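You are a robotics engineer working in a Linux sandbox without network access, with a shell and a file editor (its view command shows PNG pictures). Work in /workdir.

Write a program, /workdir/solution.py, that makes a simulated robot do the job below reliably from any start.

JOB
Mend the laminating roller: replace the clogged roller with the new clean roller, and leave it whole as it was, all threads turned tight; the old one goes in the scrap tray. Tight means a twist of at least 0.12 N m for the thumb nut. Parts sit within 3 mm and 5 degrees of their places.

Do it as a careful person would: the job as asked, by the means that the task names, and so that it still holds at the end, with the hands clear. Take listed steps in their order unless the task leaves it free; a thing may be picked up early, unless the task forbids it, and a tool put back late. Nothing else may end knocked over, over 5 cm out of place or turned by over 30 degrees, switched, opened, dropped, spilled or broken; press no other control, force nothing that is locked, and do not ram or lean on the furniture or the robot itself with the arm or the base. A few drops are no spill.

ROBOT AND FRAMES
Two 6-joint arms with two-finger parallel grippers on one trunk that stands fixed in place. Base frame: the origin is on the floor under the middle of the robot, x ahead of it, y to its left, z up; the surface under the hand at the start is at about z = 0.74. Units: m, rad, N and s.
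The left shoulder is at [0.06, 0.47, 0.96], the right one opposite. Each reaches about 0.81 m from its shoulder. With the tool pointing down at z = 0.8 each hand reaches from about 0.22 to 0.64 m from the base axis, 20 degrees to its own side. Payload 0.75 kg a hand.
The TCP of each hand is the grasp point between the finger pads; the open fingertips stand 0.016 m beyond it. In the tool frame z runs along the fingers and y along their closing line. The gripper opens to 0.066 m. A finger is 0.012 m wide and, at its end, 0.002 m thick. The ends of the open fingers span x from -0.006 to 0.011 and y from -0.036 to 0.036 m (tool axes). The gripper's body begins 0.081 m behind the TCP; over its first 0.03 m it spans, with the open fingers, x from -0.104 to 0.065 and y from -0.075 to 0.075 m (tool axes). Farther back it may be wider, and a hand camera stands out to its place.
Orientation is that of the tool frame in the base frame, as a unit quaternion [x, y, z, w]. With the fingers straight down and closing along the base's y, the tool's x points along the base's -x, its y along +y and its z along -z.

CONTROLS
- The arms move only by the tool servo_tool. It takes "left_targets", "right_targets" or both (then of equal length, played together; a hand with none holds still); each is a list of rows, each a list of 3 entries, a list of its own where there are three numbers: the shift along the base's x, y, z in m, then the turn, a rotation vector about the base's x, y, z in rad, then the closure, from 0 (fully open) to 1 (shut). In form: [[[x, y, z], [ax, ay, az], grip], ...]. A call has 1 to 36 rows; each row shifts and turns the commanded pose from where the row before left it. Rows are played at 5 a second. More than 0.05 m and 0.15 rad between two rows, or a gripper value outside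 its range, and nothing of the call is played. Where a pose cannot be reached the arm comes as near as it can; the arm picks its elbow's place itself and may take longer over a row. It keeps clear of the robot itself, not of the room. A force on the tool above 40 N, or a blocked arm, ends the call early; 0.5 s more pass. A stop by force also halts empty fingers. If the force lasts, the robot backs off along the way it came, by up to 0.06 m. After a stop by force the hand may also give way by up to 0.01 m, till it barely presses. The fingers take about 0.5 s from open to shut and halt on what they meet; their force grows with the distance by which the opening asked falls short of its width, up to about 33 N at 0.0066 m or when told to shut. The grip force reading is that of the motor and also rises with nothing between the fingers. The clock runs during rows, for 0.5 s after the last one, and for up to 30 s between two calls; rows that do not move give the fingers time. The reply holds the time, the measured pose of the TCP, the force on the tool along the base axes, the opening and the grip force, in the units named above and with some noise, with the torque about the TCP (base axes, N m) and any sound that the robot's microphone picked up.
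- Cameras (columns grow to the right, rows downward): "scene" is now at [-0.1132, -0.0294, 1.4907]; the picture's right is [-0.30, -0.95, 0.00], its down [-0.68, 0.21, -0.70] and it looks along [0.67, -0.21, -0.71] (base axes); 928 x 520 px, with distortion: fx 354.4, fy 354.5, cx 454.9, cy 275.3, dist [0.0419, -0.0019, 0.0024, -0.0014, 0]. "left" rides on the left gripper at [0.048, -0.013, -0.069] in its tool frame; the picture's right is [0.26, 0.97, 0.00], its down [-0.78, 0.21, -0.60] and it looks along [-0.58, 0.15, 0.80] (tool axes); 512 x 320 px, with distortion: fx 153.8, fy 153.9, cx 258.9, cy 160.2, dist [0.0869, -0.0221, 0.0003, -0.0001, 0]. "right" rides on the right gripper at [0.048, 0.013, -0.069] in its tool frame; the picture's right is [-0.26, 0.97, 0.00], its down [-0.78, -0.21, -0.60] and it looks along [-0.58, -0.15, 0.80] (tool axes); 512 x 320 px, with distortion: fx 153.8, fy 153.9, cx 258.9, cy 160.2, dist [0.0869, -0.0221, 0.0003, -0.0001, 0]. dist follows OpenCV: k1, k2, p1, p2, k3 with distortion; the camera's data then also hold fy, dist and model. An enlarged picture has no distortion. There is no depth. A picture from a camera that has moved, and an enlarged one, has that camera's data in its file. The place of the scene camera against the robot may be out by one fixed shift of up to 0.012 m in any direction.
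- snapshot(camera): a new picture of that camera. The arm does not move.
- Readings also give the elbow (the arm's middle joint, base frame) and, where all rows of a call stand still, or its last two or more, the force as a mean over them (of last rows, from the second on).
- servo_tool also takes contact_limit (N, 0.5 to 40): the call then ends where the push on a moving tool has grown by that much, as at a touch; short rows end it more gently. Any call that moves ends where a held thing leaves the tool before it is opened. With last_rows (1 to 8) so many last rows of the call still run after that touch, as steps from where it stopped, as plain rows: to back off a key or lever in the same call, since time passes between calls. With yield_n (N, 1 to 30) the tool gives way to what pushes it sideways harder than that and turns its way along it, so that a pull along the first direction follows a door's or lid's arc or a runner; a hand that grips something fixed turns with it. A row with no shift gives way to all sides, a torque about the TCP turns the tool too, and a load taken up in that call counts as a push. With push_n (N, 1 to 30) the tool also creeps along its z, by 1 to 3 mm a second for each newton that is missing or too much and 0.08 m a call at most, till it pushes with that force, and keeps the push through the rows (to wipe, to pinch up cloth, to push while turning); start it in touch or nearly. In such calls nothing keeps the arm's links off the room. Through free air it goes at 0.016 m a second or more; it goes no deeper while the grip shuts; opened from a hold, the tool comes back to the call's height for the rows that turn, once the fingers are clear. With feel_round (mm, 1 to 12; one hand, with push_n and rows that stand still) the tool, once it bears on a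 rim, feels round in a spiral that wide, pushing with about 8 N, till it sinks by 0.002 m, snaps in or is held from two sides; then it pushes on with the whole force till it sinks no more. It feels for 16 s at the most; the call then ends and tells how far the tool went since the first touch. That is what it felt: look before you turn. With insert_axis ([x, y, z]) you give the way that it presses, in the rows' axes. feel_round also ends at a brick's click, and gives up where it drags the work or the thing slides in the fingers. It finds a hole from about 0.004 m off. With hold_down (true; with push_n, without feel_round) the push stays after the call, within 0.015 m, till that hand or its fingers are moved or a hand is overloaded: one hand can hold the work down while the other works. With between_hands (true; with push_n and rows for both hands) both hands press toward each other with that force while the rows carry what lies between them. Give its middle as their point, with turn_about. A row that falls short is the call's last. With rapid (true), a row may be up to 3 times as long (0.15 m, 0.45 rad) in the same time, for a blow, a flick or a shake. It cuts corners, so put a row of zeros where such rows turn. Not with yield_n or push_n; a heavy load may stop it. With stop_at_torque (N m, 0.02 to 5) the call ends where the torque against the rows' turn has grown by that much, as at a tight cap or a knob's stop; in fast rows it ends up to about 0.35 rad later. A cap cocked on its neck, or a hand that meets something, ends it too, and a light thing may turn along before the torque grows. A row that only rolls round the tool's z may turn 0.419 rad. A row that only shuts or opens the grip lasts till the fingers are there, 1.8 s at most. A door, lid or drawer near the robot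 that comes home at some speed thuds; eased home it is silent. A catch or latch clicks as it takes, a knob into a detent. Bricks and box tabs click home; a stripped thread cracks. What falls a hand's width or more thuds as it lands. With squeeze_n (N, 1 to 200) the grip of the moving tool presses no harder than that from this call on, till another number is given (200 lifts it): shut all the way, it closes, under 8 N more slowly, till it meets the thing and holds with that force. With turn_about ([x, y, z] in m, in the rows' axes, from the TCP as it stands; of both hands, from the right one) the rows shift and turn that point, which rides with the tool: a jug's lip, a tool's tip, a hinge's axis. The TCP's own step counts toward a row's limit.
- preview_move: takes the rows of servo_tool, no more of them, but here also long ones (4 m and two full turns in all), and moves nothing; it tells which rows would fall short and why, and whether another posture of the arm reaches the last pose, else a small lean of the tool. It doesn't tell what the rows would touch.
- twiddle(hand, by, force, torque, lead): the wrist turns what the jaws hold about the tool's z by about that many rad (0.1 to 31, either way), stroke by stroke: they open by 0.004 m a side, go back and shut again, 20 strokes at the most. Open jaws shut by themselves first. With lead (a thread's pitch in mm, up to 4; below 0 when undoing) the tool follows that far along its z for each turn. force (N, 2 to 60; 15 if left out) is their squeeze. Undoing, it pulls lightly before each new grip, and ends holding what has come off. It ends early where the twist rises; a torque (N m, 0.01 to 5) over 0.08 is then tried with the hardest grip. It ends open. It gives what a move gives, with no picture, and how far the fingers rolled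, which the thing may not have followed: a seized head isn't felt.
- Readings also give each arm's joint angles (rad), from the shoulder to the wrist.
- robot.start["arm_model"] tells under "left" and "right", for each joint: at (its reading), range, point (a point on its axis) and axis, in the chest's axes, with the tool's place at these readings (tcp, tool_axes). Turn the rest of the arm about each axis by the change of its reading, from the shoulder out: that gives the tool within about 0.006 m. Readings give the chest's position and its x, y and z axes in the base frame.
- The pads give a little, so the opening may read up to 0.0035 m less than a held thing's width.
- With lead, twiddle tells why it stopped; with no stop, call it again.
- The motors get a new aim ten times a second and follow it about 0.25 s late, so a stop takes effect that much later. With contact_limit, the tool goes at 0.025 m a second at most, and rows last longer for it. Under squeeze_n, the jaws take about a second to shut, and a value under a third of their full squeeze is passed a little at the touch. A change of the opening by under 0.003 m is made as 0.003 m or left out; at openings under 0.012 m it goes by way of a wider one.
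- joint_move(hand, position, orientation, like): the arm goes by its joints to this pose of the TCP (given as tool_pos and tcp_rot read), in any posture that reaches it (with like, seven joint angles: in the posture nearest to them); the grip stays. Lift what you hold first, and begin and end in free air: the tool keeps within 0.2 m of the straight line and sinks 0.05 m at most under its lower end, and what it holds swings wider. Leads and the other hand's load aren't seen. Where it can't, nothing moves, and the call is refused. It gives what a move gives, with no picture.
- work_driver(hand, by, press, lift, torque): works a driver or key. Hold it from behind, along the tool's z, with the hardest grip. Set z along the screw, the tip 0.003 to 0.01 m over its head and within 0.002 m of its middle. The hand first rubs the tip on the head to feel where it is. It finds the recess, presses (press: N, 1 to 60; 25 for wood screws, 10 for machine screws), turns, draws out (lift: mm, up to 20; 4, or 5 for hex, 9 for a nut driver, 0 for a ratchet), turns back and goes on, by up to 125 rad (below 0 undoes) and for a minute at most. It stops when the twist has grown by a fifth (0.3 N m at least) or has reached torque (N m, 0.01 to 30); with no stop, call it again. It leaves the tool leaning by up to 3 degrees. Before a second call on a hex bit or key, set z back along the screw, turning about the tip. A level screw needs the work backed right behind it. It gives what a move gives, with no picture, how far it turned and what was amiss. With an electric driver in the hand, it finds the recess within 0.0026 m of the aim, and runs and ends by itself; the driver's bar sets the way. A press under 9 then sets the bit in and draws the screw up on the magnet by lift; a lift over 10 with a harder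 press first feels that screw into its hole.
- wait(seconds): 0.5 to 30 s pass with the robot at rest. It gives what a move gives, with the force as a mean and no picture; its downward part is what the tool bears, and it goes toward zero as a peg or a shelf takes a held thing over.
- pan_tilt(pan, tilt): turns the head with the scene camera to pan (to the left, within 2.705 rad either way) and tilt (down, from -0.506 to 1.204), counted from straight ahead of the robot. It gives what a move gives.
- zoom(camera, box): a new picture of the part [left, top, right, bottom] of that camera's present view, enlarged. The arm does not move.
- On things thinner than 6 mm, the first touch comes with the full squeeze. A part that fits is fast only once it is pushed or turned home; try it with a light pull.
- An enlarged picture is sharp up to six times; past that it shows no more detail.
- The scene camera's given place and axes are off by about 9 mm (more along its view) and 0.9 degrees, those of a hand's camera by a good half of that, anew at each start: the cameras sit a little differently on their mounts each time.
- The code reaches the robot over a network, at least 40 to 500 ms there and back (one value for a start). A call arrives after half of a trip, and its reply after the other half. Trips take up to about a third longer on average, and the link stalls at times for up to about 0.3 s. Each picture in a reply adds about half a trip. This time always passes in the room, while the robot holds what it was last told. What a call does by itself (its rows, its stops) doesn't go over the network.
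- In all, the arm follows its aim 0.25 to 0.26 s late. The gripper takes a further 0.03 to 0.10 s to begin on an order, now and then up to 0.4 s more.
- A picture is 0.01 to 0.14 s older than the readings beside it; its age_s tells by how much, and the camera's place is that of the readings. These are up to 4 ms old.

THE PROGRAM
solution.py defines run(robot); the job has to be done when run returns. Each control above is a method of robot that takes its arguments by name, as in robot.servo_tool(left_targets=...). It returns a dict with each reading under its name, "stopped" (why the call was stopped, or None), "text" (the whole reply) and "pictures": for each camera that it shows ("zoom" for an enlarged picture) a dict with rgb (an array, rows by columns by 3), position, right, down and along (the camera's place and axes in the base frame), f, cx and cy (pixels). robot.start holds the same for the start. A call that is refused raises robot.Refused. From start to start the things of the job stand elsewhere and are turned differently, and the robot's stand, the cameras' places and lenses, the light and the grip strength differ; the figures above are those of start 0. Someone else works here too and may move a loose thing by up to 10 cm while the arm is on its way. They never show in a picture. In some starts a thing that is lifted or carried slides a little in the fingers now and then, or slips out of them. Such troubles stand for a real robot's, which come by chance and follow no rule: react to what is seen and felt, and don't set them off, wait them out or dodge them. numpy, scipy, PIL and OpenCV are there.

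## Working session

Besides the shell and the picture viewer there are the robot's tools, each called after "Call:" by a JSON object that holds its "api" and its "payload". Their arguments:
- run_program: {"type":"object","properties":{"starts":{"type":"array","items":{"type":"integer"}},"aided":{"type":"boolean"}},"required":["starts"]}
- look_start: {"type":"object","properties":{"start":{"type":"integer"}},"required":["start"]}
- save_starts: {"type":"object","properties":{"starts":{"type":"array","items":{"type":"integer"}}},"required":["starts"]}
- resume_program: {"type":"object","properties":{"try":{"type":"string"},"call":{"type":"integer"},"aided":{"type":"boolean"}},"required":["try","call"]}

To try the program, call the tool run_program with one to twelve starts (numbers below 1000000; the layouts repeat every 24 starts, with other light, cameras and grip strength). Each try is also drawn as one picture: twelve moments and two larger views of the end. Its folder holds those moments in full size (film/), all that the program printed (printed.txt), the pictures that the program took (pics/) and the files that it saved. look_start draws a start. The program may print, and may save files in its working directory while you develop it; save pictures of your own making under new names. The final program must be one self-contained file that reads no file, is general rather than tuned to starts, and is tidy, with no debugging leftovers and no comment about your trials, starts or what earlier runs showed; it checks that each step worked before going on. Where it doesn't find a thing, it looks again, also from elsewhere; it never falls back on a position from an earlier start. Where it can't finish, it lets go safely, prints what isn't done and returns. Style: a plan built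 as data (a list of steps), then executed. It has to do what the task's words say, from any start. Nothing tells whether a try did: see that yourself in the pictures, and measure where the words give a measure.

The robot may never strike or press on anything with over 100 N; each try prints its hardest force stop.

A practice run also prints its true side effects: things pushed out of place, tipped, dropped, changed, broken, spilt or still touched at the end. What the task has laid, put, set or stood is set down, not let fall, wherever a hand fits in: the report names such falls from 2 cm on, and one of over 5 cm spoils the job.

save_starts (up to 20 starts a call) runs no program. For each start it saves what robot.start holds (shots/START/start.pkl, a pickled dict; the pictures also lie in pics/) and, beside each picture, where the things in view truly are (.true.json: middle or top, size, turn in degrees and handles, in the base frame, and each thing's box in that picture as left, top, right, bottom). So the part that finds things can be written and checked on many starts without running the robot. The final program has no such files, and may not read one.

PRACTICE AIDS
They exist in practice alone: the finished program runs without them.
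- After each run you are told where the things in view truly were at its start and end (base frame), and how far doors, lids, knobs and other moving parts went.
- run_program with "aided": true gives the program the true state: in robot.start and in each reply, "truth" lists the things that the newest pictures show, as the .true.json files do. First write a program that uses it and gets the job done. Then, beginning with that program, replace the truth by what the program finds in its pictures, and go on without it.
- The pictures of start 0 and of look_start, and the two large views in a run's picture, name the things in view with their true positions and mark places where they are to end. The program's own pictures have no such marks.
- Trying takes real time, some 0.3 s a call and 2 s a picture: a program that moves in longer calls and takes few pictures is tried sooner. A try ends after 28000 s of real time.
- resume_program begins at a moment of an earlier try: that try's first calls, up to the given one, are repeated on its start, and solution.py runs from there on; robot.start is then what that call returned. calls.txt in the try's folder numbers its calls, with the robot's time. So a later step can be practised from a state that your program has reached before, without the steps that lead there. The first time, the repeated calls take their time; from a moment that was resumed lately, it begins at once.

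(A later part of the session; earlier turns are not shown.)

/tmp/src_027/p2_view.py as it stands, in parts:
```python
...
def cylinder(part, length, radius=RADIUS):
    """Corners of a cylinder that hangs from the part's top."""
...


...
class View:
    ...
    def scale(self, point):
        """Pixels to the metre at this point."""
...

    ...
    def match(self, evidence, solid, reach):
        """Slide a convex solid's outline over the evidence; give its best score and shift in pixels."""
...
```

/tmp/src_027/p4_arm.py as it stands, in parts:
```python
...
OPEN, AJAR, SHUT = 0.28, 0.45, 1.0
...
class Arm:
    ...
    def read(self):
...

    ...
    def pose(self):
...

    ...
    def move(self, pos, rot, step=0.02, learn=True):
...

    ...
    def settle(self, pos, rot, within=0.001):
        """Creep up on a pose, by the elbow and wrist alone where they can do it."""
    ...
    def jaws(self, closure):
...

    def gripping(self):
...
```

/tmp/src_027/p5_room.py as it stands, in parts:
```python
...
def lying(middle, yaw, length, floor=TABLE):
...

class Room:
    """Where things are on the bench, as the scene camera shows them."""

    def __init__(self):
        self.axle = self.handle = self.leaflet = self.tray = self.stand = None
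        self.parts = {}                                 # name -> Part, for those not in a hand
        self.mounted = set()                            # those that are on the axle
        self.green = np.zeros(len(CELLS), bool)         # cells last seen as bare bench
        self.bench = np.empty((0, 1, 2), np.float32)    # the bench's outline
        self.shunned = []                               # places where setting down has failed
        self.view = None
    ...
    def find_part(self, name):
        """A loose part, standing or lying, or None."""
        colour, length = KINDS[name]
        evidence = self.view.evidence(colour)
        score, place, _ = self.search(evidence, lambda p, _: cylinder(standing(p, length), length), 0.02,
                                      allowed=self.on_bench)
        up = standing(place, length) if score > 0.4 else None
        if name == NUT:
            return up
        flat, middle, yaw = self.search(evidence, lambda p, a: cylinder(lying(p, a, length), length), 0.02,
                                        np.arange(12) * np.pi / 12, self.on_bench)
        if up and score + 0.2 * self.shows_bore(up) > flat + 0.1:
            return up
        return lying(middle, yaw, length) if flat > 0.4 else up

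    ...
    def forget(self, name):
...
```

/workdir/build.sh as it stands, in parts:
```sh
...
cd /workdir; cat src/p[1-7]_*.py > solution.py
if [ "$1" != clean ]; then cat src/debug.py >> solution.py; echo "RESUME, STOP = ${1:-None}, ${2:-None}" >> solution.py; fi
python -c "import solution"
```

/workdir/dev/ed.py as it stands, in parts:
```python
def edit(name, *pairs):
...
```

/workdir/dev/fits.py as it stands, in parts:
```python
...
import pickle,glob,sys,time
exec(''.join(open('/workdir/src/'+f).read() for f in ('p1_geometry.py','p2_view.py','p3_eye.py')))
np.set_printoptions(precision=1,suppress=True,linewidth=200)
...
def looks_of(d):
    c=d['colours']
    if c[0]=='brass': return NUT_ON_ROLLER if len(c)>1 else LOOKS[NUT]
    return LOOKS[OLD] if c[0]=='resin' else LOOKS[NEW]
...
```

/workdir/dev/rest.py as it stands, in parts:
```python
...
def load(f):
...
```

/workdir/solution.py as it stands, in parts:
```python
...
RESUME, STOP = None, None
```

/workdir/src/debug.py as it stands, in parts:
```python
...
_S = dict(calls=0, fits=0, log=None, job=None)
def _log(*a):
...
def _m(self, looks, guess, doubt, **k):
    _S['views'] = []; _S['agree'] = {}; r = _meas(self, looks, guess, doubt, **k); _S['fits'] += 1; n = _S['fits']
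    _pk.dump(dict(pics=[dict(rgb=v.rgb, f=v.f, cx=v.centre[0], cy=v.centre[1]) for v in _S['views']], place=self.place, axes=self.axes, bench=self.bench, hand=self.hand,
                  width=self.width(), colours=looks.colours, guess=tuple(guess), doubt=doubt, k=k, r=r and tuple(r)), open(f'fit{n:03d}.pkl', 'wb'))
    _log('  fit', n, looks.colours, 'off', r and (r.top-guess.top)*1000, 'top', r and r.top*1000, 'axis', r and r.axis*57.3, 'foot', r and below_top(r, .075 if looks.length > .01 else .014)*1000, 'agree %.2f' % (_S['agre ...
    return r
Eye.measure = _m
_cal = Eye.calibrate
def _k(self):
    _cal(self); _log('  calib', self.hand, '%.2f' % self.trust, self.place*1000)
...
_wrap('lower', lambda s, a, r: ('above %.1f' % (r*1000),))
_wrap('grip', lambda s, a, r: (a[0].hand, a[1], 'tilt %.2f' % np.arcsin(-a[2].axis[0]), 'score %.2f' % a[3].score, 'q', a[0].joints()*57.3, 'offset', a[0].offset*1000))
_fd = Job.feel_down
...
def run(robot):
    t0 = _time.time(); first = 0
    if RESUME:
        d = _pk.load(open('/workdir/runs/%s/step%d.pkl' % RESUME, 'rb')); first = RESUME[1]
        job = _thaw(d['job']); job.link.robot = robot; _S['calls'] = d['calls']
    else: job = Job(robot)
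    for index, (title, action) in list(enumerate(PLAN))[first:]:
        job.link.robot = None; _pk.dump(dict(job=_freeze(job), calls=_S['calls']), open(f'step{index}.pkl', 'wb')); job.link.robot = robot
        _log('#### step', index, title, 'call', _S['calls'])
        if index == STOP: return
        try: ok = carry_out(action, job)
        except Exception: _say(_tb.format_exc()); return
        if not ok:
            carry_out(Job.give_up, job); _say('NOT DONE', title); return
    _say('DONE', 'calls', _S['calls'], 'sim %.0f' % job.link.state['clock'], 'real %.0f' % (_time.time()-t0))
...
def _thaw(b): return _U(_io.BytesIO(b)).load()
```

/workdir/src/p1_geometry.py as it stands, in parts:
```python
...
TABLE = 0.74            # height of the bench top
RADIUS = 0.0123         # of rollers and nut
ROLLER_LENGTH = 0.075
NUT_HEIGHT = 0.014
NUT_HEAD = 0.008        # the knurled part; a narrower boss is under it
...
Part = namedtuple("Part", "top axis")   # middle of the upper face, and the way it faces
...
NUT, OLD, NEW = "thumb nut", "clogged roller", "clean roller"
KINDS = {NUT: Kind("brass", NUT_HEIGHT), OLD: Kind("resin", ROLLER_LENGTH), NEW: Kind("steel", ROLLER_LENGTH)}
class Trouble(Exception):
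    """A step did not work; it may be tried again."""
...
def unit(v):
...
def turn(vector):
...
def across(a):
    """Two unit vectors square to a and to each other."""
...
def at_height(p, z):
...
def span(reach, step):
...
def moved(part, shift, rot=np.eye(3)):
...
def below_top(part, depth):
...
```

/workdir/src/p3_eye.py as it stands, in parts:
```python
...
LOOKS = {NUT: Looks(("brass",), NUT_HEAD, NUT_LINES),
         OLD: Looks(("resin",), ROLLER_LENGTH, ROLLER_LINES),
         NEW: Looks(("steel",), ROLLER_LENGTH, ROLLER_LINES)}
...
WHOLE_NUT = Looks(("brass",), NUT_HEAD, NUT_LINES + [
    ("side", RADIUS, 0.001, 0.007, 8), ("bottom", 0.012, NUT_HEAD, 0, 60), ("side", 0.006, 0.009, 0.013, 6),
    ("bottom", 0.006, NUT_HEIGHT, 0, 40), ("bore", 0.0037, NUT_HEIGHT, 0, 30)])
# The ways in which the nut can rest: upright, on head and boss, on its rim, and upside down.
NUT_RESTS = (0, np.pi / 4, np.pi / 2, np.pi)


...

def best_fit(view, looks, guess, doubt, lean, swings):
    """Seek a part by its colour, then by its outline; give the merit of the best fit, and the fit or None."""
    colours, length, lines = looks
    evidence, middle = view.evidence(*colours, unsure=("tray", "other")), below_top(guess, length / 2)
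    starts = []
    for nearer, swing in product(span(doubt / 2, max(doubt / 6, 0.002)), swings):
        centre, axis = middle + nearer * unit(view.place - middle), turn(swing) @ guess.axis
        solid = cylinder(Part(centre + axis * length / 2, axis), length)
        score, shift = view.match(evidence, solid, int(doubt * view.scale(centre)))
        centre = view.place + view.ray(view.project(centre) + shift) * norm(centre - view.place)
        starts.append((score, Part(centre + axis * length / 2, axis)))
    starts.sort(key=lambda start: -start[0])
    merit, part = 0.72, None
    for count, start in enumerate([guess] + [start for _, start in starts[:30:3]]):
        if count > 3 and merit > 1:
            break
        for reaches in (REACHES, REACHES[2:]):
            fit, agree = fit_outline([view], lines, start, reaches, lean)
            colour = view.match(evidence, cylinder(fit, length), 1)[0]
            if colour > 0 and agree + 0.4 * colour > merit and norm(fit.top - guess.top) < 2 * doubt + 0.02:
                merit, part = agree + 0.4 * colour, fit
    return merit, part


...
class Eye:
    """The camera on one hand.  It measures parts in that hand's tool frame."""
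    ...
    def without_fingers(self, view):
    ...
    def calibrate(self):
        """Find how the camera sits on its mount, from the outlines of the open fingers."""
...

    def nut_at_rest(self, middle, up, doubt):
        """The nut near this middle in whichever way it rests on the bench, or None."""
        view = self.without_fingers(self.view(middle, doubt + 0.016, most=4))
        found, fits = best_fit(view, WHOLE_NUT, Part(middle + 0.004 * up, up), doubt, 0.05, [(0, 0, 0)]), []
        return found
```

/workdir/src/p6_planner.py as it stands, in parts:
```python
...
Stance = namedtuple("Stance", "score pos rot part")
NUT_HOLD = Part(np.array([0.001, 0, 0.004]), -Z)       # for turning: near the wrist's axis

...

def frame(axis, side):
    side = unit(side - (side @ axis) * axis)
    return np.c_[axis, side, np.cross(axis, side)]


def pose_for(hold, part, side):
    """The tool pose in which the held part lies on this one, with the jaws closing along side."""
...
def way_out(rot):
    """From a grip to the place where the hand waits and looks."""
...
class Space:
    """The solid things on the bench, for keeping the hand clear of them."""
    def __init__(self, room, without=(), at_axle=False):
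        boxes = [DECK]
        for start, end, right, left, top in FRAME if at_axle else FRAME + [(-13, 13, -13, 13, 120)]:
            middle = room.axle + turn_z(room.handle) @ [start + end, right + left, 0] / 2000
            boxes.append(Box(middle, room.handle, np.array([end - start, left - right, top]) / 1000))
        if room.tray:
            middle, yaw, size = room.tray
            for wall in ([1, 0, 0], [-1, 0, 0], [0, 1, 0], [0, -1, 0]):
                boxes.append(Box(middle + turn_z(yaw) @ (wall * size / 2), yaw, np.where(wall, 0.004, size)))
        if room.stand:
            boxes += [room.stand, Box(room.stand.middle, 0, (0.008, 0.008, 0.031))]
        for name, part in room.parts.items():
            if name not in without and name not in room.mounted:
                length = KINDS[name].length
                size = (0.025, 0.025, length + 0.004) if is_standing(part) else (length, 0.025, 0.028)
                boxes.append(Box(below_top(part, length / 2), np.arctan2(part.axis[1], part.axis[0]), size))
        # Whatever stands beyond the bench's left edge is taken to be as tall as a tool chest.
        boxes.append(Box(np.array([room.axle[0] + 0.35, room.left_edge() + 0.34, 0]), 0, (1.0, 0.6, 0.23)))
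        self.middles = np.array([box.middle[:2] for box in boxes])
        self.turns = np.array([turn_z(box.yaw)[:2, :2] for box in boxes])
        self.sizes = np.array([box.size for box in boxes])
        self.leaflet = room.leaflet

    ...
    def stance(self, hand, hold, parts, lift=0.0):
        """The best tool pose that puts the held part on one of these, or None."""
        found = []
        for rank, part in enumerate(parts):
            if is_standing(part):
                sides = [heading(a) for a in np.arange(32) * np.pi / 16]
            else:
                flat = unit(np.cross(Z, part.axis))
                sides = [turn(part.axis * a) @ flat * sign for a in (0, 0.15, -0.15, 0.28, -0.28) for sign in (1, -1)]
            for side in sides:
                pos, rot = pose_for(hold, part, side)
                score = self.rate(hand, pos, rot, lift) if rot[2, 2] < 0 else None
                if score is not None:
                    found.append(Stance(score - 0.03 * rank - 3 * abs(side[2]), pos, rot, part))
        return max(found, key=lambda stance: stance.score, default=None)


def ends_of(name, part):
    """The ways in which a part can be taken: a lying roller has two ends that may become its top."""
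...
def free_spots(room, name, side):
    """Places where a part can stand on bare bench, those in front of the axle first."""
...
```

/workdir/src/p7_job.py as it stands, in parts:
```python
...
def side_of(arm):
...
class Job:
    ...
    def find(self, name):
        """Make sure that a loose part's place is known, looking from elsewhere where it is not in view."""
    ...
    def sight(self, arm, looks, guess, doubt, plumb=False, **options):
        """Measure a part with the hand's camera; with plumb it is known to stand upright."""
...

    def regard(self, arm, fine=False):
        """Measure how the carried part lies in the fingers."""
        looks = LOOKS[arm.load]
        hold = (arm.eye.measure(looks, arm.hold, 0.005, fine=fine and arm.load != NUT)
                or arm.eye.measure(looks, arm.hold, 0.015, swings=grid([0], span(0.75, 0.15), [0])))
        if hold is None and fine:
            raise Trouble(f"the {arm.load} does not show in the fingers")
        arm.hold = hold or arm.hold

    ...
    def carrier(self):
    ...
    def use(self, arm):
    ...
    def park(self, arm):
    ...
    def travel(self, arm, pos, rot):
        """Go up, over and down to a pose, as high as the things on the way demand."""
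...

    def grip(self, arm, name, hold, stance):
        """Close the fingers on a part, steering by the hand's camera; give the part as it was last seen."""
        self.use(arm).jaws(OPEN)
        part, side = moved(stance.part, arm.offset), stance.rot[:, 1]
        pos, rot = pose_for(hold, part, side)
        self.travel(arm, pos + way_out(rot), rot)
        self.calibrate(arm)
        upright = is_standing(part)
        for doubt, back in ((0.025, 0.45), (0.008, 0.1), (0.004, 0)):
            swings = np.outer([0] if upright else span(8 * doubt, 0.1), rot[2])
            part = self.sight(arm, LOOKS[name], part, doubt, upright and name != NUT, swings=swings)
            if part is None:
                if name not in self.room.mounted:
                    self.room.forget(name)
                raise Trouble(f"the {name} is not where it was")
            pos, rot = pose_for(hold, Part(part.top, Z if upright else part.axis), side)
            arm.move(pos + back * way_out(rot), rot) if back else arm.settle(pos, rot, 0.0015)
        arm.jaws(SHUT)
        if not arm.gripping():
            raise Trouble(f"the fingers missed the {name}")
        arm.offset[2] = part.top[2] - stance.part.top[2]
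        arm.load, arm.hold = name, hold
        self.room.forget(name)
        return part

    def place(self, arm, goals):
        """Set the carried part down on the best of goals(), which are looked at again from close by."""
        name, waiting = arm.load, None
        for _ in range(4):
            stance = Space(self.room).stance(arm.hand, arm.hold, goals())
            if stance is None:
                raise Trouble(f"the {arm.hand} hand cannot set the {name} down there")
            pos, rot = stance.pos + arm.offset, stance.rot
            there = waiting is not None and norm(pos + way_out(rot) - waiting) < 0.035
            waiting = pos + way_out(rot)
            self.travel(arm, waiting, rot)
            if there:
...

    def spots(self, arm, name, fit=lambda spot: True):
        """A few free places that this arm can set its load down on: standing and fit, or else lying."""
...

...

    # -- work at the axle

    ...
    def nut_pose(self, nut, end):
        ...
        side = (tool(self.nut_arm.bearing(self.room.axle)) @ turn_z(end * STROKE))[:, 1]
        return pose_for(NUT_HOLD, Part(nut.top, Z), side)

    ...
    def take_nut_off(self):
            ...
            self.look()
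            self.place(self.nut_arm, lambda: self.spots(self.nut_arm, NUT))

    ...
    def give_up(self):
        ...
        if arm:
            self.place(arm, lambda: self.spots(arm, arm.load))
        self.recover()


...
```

```bash
cd /workdir; python - <<'E'
exec(open('/workdir/dev/ed.py').read())
edit('p3_eye.py',
('''# The ways in which the nut can rest: upright, on head and boss, on its rim, and upside down.
NUT_RESTS = (0, np.pi / 4, np.pi / 2, np.pi)
''','''# The nut rests upright, on head and boss, on its rim or upside down: its axis' slant, and a bonus for that fit.
# Upside down it shows all the edges of an upright nut, so the fit that explains more edges is favoured.
NUT_RESTS = [(0, 0), (np.pi / 4, 0), (np.pi / 2, 0), (np.pi, 0.1)]
'''),
('''def best_fit(view, looks, guess, doubt, lean, swings):
    """Seek a part by its colour, then by its outline; give the merit of the best fit, and the fit or None."""
    colours, length, lines = looks
    evidence, middle = view.evidence(*colours, unsure=("tray", "other")), below_top(guess, length / 2)
    starts = []
    for nearer, swing in product(span(doubt / 2, max(doubt / 6, 0.002)), swings):
        centre, axis = middle + nearer * unit(view.place - middle), turn(swing) @ guess.axis
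        solid = cylinder(Part(centre + axis * length / 2, axis), length)
        score, shift = view.match(evidence, solid, int(doubt * view.scale(centre)))
''','''def silhouette(looks, part):
    solid = cylinder(part, looks.length)
    return np.vstack([solid, cylinder(part, NUT_HEIGHT, 0.004)]) if looks is WHOLE_NUT else solid


def best_fit(view, looks, guess, doubt, lean, swings):
    """Seek a part by its colour, then by its outline; give the merit of the best fit, and the fit or None."""
    colours, length, lines = looks
    evidence, middle = view.evidence(*colours, unsure=("tray", "other")), below_top(guess, length / 2)
    starts = []
    for nearer, swing in product(span(doubt / 2, max(doubt / 6, 0.002)), swings):
        centre, axis = middle + nearer * unit(view.place - middle), turn(swing) @ guess.axis
        solid = silhouette(looks, Part(centre + axis * length / 2, axis))
        score, shift = view.match(evidence, solid, int(doubt * view.scale(centre)))
'''),
('colour = view.match(evidence, cylinder(fit, length), 1)[0]','colour = view.match(evidence, silhouette(looks, fit), 1)[0]'),
(('    def nut_at_rest(',None),'''    def nut_at_rest(self, middle, up, doubt):
        """The nut near this place in whichever way it rests on the bench, or None."""
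        view = self.without_fingers(self.view(middle, doubt + 0.016, most=4))
        found = []
        for tilt, bonus in NUT_RESTS:
            axis = np.cos(tilt) * up + np.sin(tilt) * across(up)[0]
            yaws = np.arange(24) * np.pi / 12 if 0 < tilt < np.pi else [0]
            merit, fit = best_fit(view, WHOLE_NUT, Part(middle + axis * NUT_HEAD / 2, axis), doubt, 0.1, np.outer(yaws, up))
            if fit and abs(np.arccos(fit.axis @ up) - tilt) < 0.25:
                axis = np.cos(tilt) * up + np.sin(tilt) * unit(fit.axis - (fit.axis @ up) * up)
                found.append((merit + bonus, Part(below_top(fit, NUT_HEAD / 2) + axis * NUT_HEAD / 2, axis)))
        return max(found, key=lambda fit: fit[0], default=(0, None))[1]

'''))
edit('p5_room.py',
('''

class Room:''','''

def resting_nut(place, axis):
    sin, cos = norm(axis[:2]), axis[2]
    height = max(radius * sin + depth * cos for radius, depth in ((RADIUS, 0), (RADIUS, NUT_HEAD), (0.006, NUT_HEIGHT)))
    return Part(at_height(place + axis * NUT_HEIGHT / 2, TABLE + height), axis)


class Room:'''),
('''        if name == NUT:
            return up
''','''        if name == NUT:
            return up and resting_nut(place, self.parts[NUT].axis if NUT in self.parts else Z)
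'''))
edit('p6_planner.py',
(('NUT_HOLD = Part','def frame('),'''

def slanted(angle):
    """The direction in the tool frame that is up when the fingers are swung forward by this angle."""
    return np.array([-np.sin(angle), 0, -np.cos(angle)])


def slant(hold):
    return np.arccos(-hold.axis[2])


def hold_at(axis, depth, x, z):
    """A part with this axis in the tool frame, gripped at this depth under its top by this place on the pads."""
    return Part(np.array([x, 0, z]) + depth * axis, axis)


STANDING_HOLDS = [hold_at(slanted(a), 0.030, 0.002, 0.002) for a in (0.6, 0.45, 0.75, 0.9)]
CRAMPED_HOLDS = [hold_at(slanted(a), 0.016, 0.002, 0.008) for a in (0.1, 0.35, 0.6, 0.85, 1.05)]
LYING_HOLDS = [hold_at(slanted(a), 0.018, 0.002, 0.008) for a in (1.05, 1.2, 0.9)]
LYING_HOLDS += [hold_at(slanted(a), depth, 0.002, 0.011) for a in (1.2, 1.4, 1.6, 1.8) for depth in (0.015, 0.037, 0.06)]
TURNING_HOLD = hold_at(-Z, 0.004, 0.001, 0.008)         # the nut near the wrist's axis
NUT_HOLDS = [hold_at(slanted(a), 0.004, 0.0028, 0.008)
             for a in (0, 0.3, -0.3, 0.55, -0.55, 0.72, -0.72, 0.88, -0.88, 1.2, -1.2, 1.57, -1.57)]
UPTURNED_HOLDS = [hold_at(-slanted(a), 0.0007, 0.004 + 0.005 * np.sign(a), 0.015) for a in (0.9, 0.8, -0.7, -0.78, 0)]


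def holds_for(name, part):
    if name == NUT:
        return UPTURNED_HOLDS if part.axis[2] < -0.8 else NUT_HOLDS
    return STANDING_HOLDS + CRAMPED_HOLDS if is_standing(part) else LYING_HOLDS


def alike(hold, other, angle):
    return hold.axis @ other.axis > np.cos(angle) and norm(hold.top - other.top) < 0.004 + 0.04 * angle


def is_standing(part):
    return part.axis[2] > 0.8


'''),
('''            if is_standing(part):
                sides =''','''            if abs(part.axis[2]) > 0.8:
                sides ='''),
('''    if is_standing(part):
        return [part]
    return [part, Part(below_top(part, KINDS[name].length), -part.axis)]
''','''    if name == NUT or is_standing(part):
        return [part]
    return [part, Part(below_top(part, ROLLER_LENGTH), -part.axis)]
'''),
('''                size = (0.025, 0.025, length + 0.004) if is_standing(part) else (length, 0.025, 0.028)
''','''                size = (0.025, 0.025, length + 0.004) if is_standing(part) else (max(length, 0.025), 0.025, 0.028)
'''))
s=open('/workdir/src/p7_job.py').read().replace('NUT_HOLD','TURNING_HOLD'); open('/workdir/src/p7_job.py','w').write(s)
edit('p7_job.py',
('''        looks = LOOKS[arm.load]
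        hold = (''','''        looks = LOOKS[arm.load]
        if arm.load == NUT and unit(arm.eye.place - arm.hold.top) @ arm.hold.axis < 0.4:
            return      # its face is turned away from the camera
        hold = ('''),
(('    def grip(','    def place('),'''    def grip(self, arm, name, hold, stance):
        """Close the fingers on a part, steering by the hand's camera.

        Give the part as it was last seen, or None where it rests otherwise than the stance has it.
        """
        self.use(arm).jaws(OPEN)
        part, side = moved(stance.part, arm.offset), stance.rot[:, 1]
        pos, rot = pose_for(hold, part, side)
        self.travel(arm, pos + way_out(rot), rot)
        self.calibrate(arm)
        for doubt, back in ((0.025, 0.45), (0.008, 0.1), (0.004, 0)):
            part = self.sight_nut(arm, part, doubt) if name == NUT else self.sight_roller(arm, name, part, doubt)
            if part is None:
                if name not in self.room.mounted:
                    self.room.forget(name)
                raise Trouble(f"the {name} is not where it was")
            if name == NUT and part.axis @ stance.part.axis < 0.96:
                self.room.parts[NUT] = resting_nut(below_top(stance.part, NUT_HEIGHT / 2), part.axis)
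                return None
            pos, rot = pose_for(hold, part, side)
            if back:
                arm.move(pos + back * way_out(rot), rot)
        arm.settle(pos, rot, 0.0015)
        arm.jaws(SHUT)
        if not arm.gripping():
            raise Trouble(f"the fingers missed the {name}")
        arm.offset[2] = part.top[2] - stance.part.top[2]
        arm.load, arm.hold = name, hold
        self.room.forget(name)
        return part

'''),
('''    def regard(''','''    def sight_roller(self, arm, name, guess, doubt):
        if is_standing(guess):
            seen = self.sight(arm, LOOKS[name], guess, doubt, plumb=True)
            return seen and Part(seen.top, Z)
        return self.sight(arm, LOOKS[name], guess, doubt, swings=np.outer(span(8 * doubt, 0.1), arm.pose()[1][2]))

    def sight_nut(self, arm, guess, doubt):
        """Measure the nut on the bench; while its place is in much doubt, so is the way in which it rests."""
        if doubt > 0.01:
            pos, rot = arm.pose()
            seen = arm.eye.nut_at_rest(rot.T @ (below_top(guess, NUT_HEAD / 2) - pos), rot[2], doubt)
            return seen and moved(seen, pos, rot)
        seen = self.sight(arm, LOOKS[NUT] if is_standing(guess) else WHOLE_NUT, guess, doubt)
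        return seen and moved(guess, below_top(seen, NUT_HEAD / 2) - below_top(guess, NUT_HEAD / 2))

    def regard('''),
(('    def spots(','    # -- work at the axle'),'''    def spots(self, arm, fit=lambda spot: True):
        """A few free and fit places for the arm's load: standing if it can be, or else lying or as it is held."""
        name, length = arm.load, KINDS[arm.load].length
        space, free = Space(self.room, without=[name]), free_spots(self.room, name, side_of(arm))
        rests = [free, [moved(spot, 0.008 * Z) for spot in free[:20]],
                 [lying(spot.top, yaw, length) for spot in free[:20] for yaw in np.arange(12) * np.pi / 6]]
        if name == NUT:
            rests.append([resting_nut(spot.top, -Z) for spot in free])
        for wanted, places in product((fit, lambda spot: True), rests):
            found = list(islice((spot for spot in places if space.stance(arm.hand, arm.hold, [spot]) and wanted(spot)), 5))
            if found:
                return found
        return []

    def fetch(self, name, merit):
        """Get a loose part into a grip that merit(arm, hold) rates, by way of the bench if need be."""
        for _ in range(8):
            if not self.carrier():
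                self.find(name)
                self.pick(name, merit)
            arm = self.carrier()
            if arm and merit(arm, arm.hold) is not None:
                return arm
            if arm:
                self.set_down_for_better_grip(arm, merit)
        raise Trouble(f"there is no good grip on the {name}")

    def set_down_for_better_grip(self, arm, merit):
        name, space = arm.load, Space(self.room)
        good = [(other, hold) for other, hold in product(self.arms, holds_for(name, Part(Z, Z)))
                if merit(other, hold) is not None]

        def helps(spot):
            grips = good if is_standing(spot) else [(other, hold) for other, hold in product(
                self.arms, holds_for(name, spot)) if slant(hold) < slant(arm.hold) - 0.25]
            return any(space.stance(other.hand, hold, [spot]) for other, hold in grips)

        self.place(arm, lambda: self.spots(arm, helps))

    def pick(self, name, merit):
        """Take a loose part up in a grip that has merit, or else in the one that leads to such a grip soonest."""
        part, space = self.room.parts[name], Space(self.room, without=[name])
        choices = []
        for arm, hold in product(self.arms, holds_for(name, part)):
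            stance = space.stance(arm.hand, hold, ends_of(name, part))
            if stance is None:
                continue
            worth = merit(arm, hold)
            if worth is None:
                halfway = space.stance(arm.hand, hold, free_spots(self.room, name, side_of(arm))[::8])
                worth = halfway.score - 10 if halfway else -20 - 3 * slant(hold)
            choices.append((stance.score + worth, arm, hold, stance))
        if not choices:
            raise Trouble(f"no hand can get at the {name}")
        _, arm, hold, stance = max(choices, key=lambda choice: choice[0])
        if self.grip(arm, name, hold, stance):
            pos, rot = arm.pose()
            arm.move(pos + 0.05 * Z, rot)
            self.regard(arm)

'''),
('self.place(self.nut_arm, lambda: self.spots(self.nut_arm, NUT))','self.place(self.nut_arm, lambda: self.spots(self.nut_arm))'),
('self.place(arm, lambda: self.spots(arm, arm.load))','self.place(arm, lambda: self.spots(arm))'),
)
edit('debug.py',
("'tilt %.2f' % np.arcsin(-a[2].axis[0])","'tilt %.2f' % np.arctan2(-a[2].axis[0], -a[2].axis[2]), 'axis', a[3].part.axis*57.3, 'ok' if r else 'REPLAN'"),
("_cal = Eye.calibrate\n","""_rest = Eye.nut_at_rest; _bf = best_fit
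def best_fit(*a):
    r = _bf(*a); _S.setdefault('merits', []).append('%.2f' % r[0]); return r
def _r(self, middle, up, doubt):
    _S['views'] = []; _S['merits'] = []; r = _rest(self, middle, up, doubt); _S['fits'] += 1; n = _S['fits']
    _pk.dump(dict(pics=[dict(rgb=v.rgb, f=v.f, cx=v.centre[0], cy=v.centre[1]) for v in _S['views']], place=self.place, axes=self.axes, bench=self.bench, hand=self.hand,
                  width=self.width(), colours=('brass',), whole=True, middle=middle, up=up, doubt=doubt, r=r and tuple(r)), open(f'fit{n:03d}.pkl', 'wb'))
    _log('  rest', n, _S['merits'], r and ((below_top(r, .004)-middle)*1000, 'tilt %.0f' % (57.3*np.arccos(np.clip(r.axis@up, -1, 1)))))
    return r
Eye.nut_at_rest = _r
_cal = Eye.calibrate
"""),
("colours=looks.colours, guess","colours=looks.colours, whole=looks is WHOLE_NUT, guess"),
("""    if RESUME:
        d = _pk.load(open('/workdir/runs/%s/step%d.pkl' % RESUME, 'rb')); first = RESUME[1]
        job = _thaw(d['job']); job.link.robot = robot; _S['calls'] = d['calls']
""","""    if RESUME:
        d = _pk.load(open('/workdir/runs/%s/step%d.pkl' % RESUME[:2], 'rb')); first = RESUME[1]
        job = _thaw(d['job']); job.link.robot = robot; _S['calls'] = d['calls']
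        if len(RESUME) > 2:
            job.link.state = robot.start
            for a in job.arms: a.load = None; a.closure = OPEN; a.park()
            job.room.forget(RESUME[2])
"""))
E
sed -i "s/    if c\[0\]=='brass': return/    if d.get('whole'): return WHOLE_NUT\n    if c[0]=='brass': return/" dev/fits.py
./build.sh "('028_start83',6,NUT)" None; sed -n '/^Stance/,/^def slanted/p' src/p6_planner.py
```

```text
Stance = namedtuple("Stance", "score pos rot part")


def slanted(angle):
```

```bash
cd /workdir && cat build.sh && wc -l src/*.py solution.py
```

```text
#!/bin/bash
# build.sh [clean] | build.sh RESUME STOP
cd /workdir; cat src/p[1-7]_*.py > solution.py
if [ "$1" != clean ]; then cat src/debug.py >> solution.py; echo "RESUME, STOP = ${1:-None}, ${2:-None}" >> solution.py; fi
python -c "import solution"
   111 src/debug.py
   152 src/p1_geometry.py
   139 src/p2_view.py
   234 src/p3_eye.py
   194 src/p4_arm.py
   190 src/p5_room.py
   181 src/p6_planner.py
   661 src/p7_job.py
  1863 solution.py
  3725 total
```

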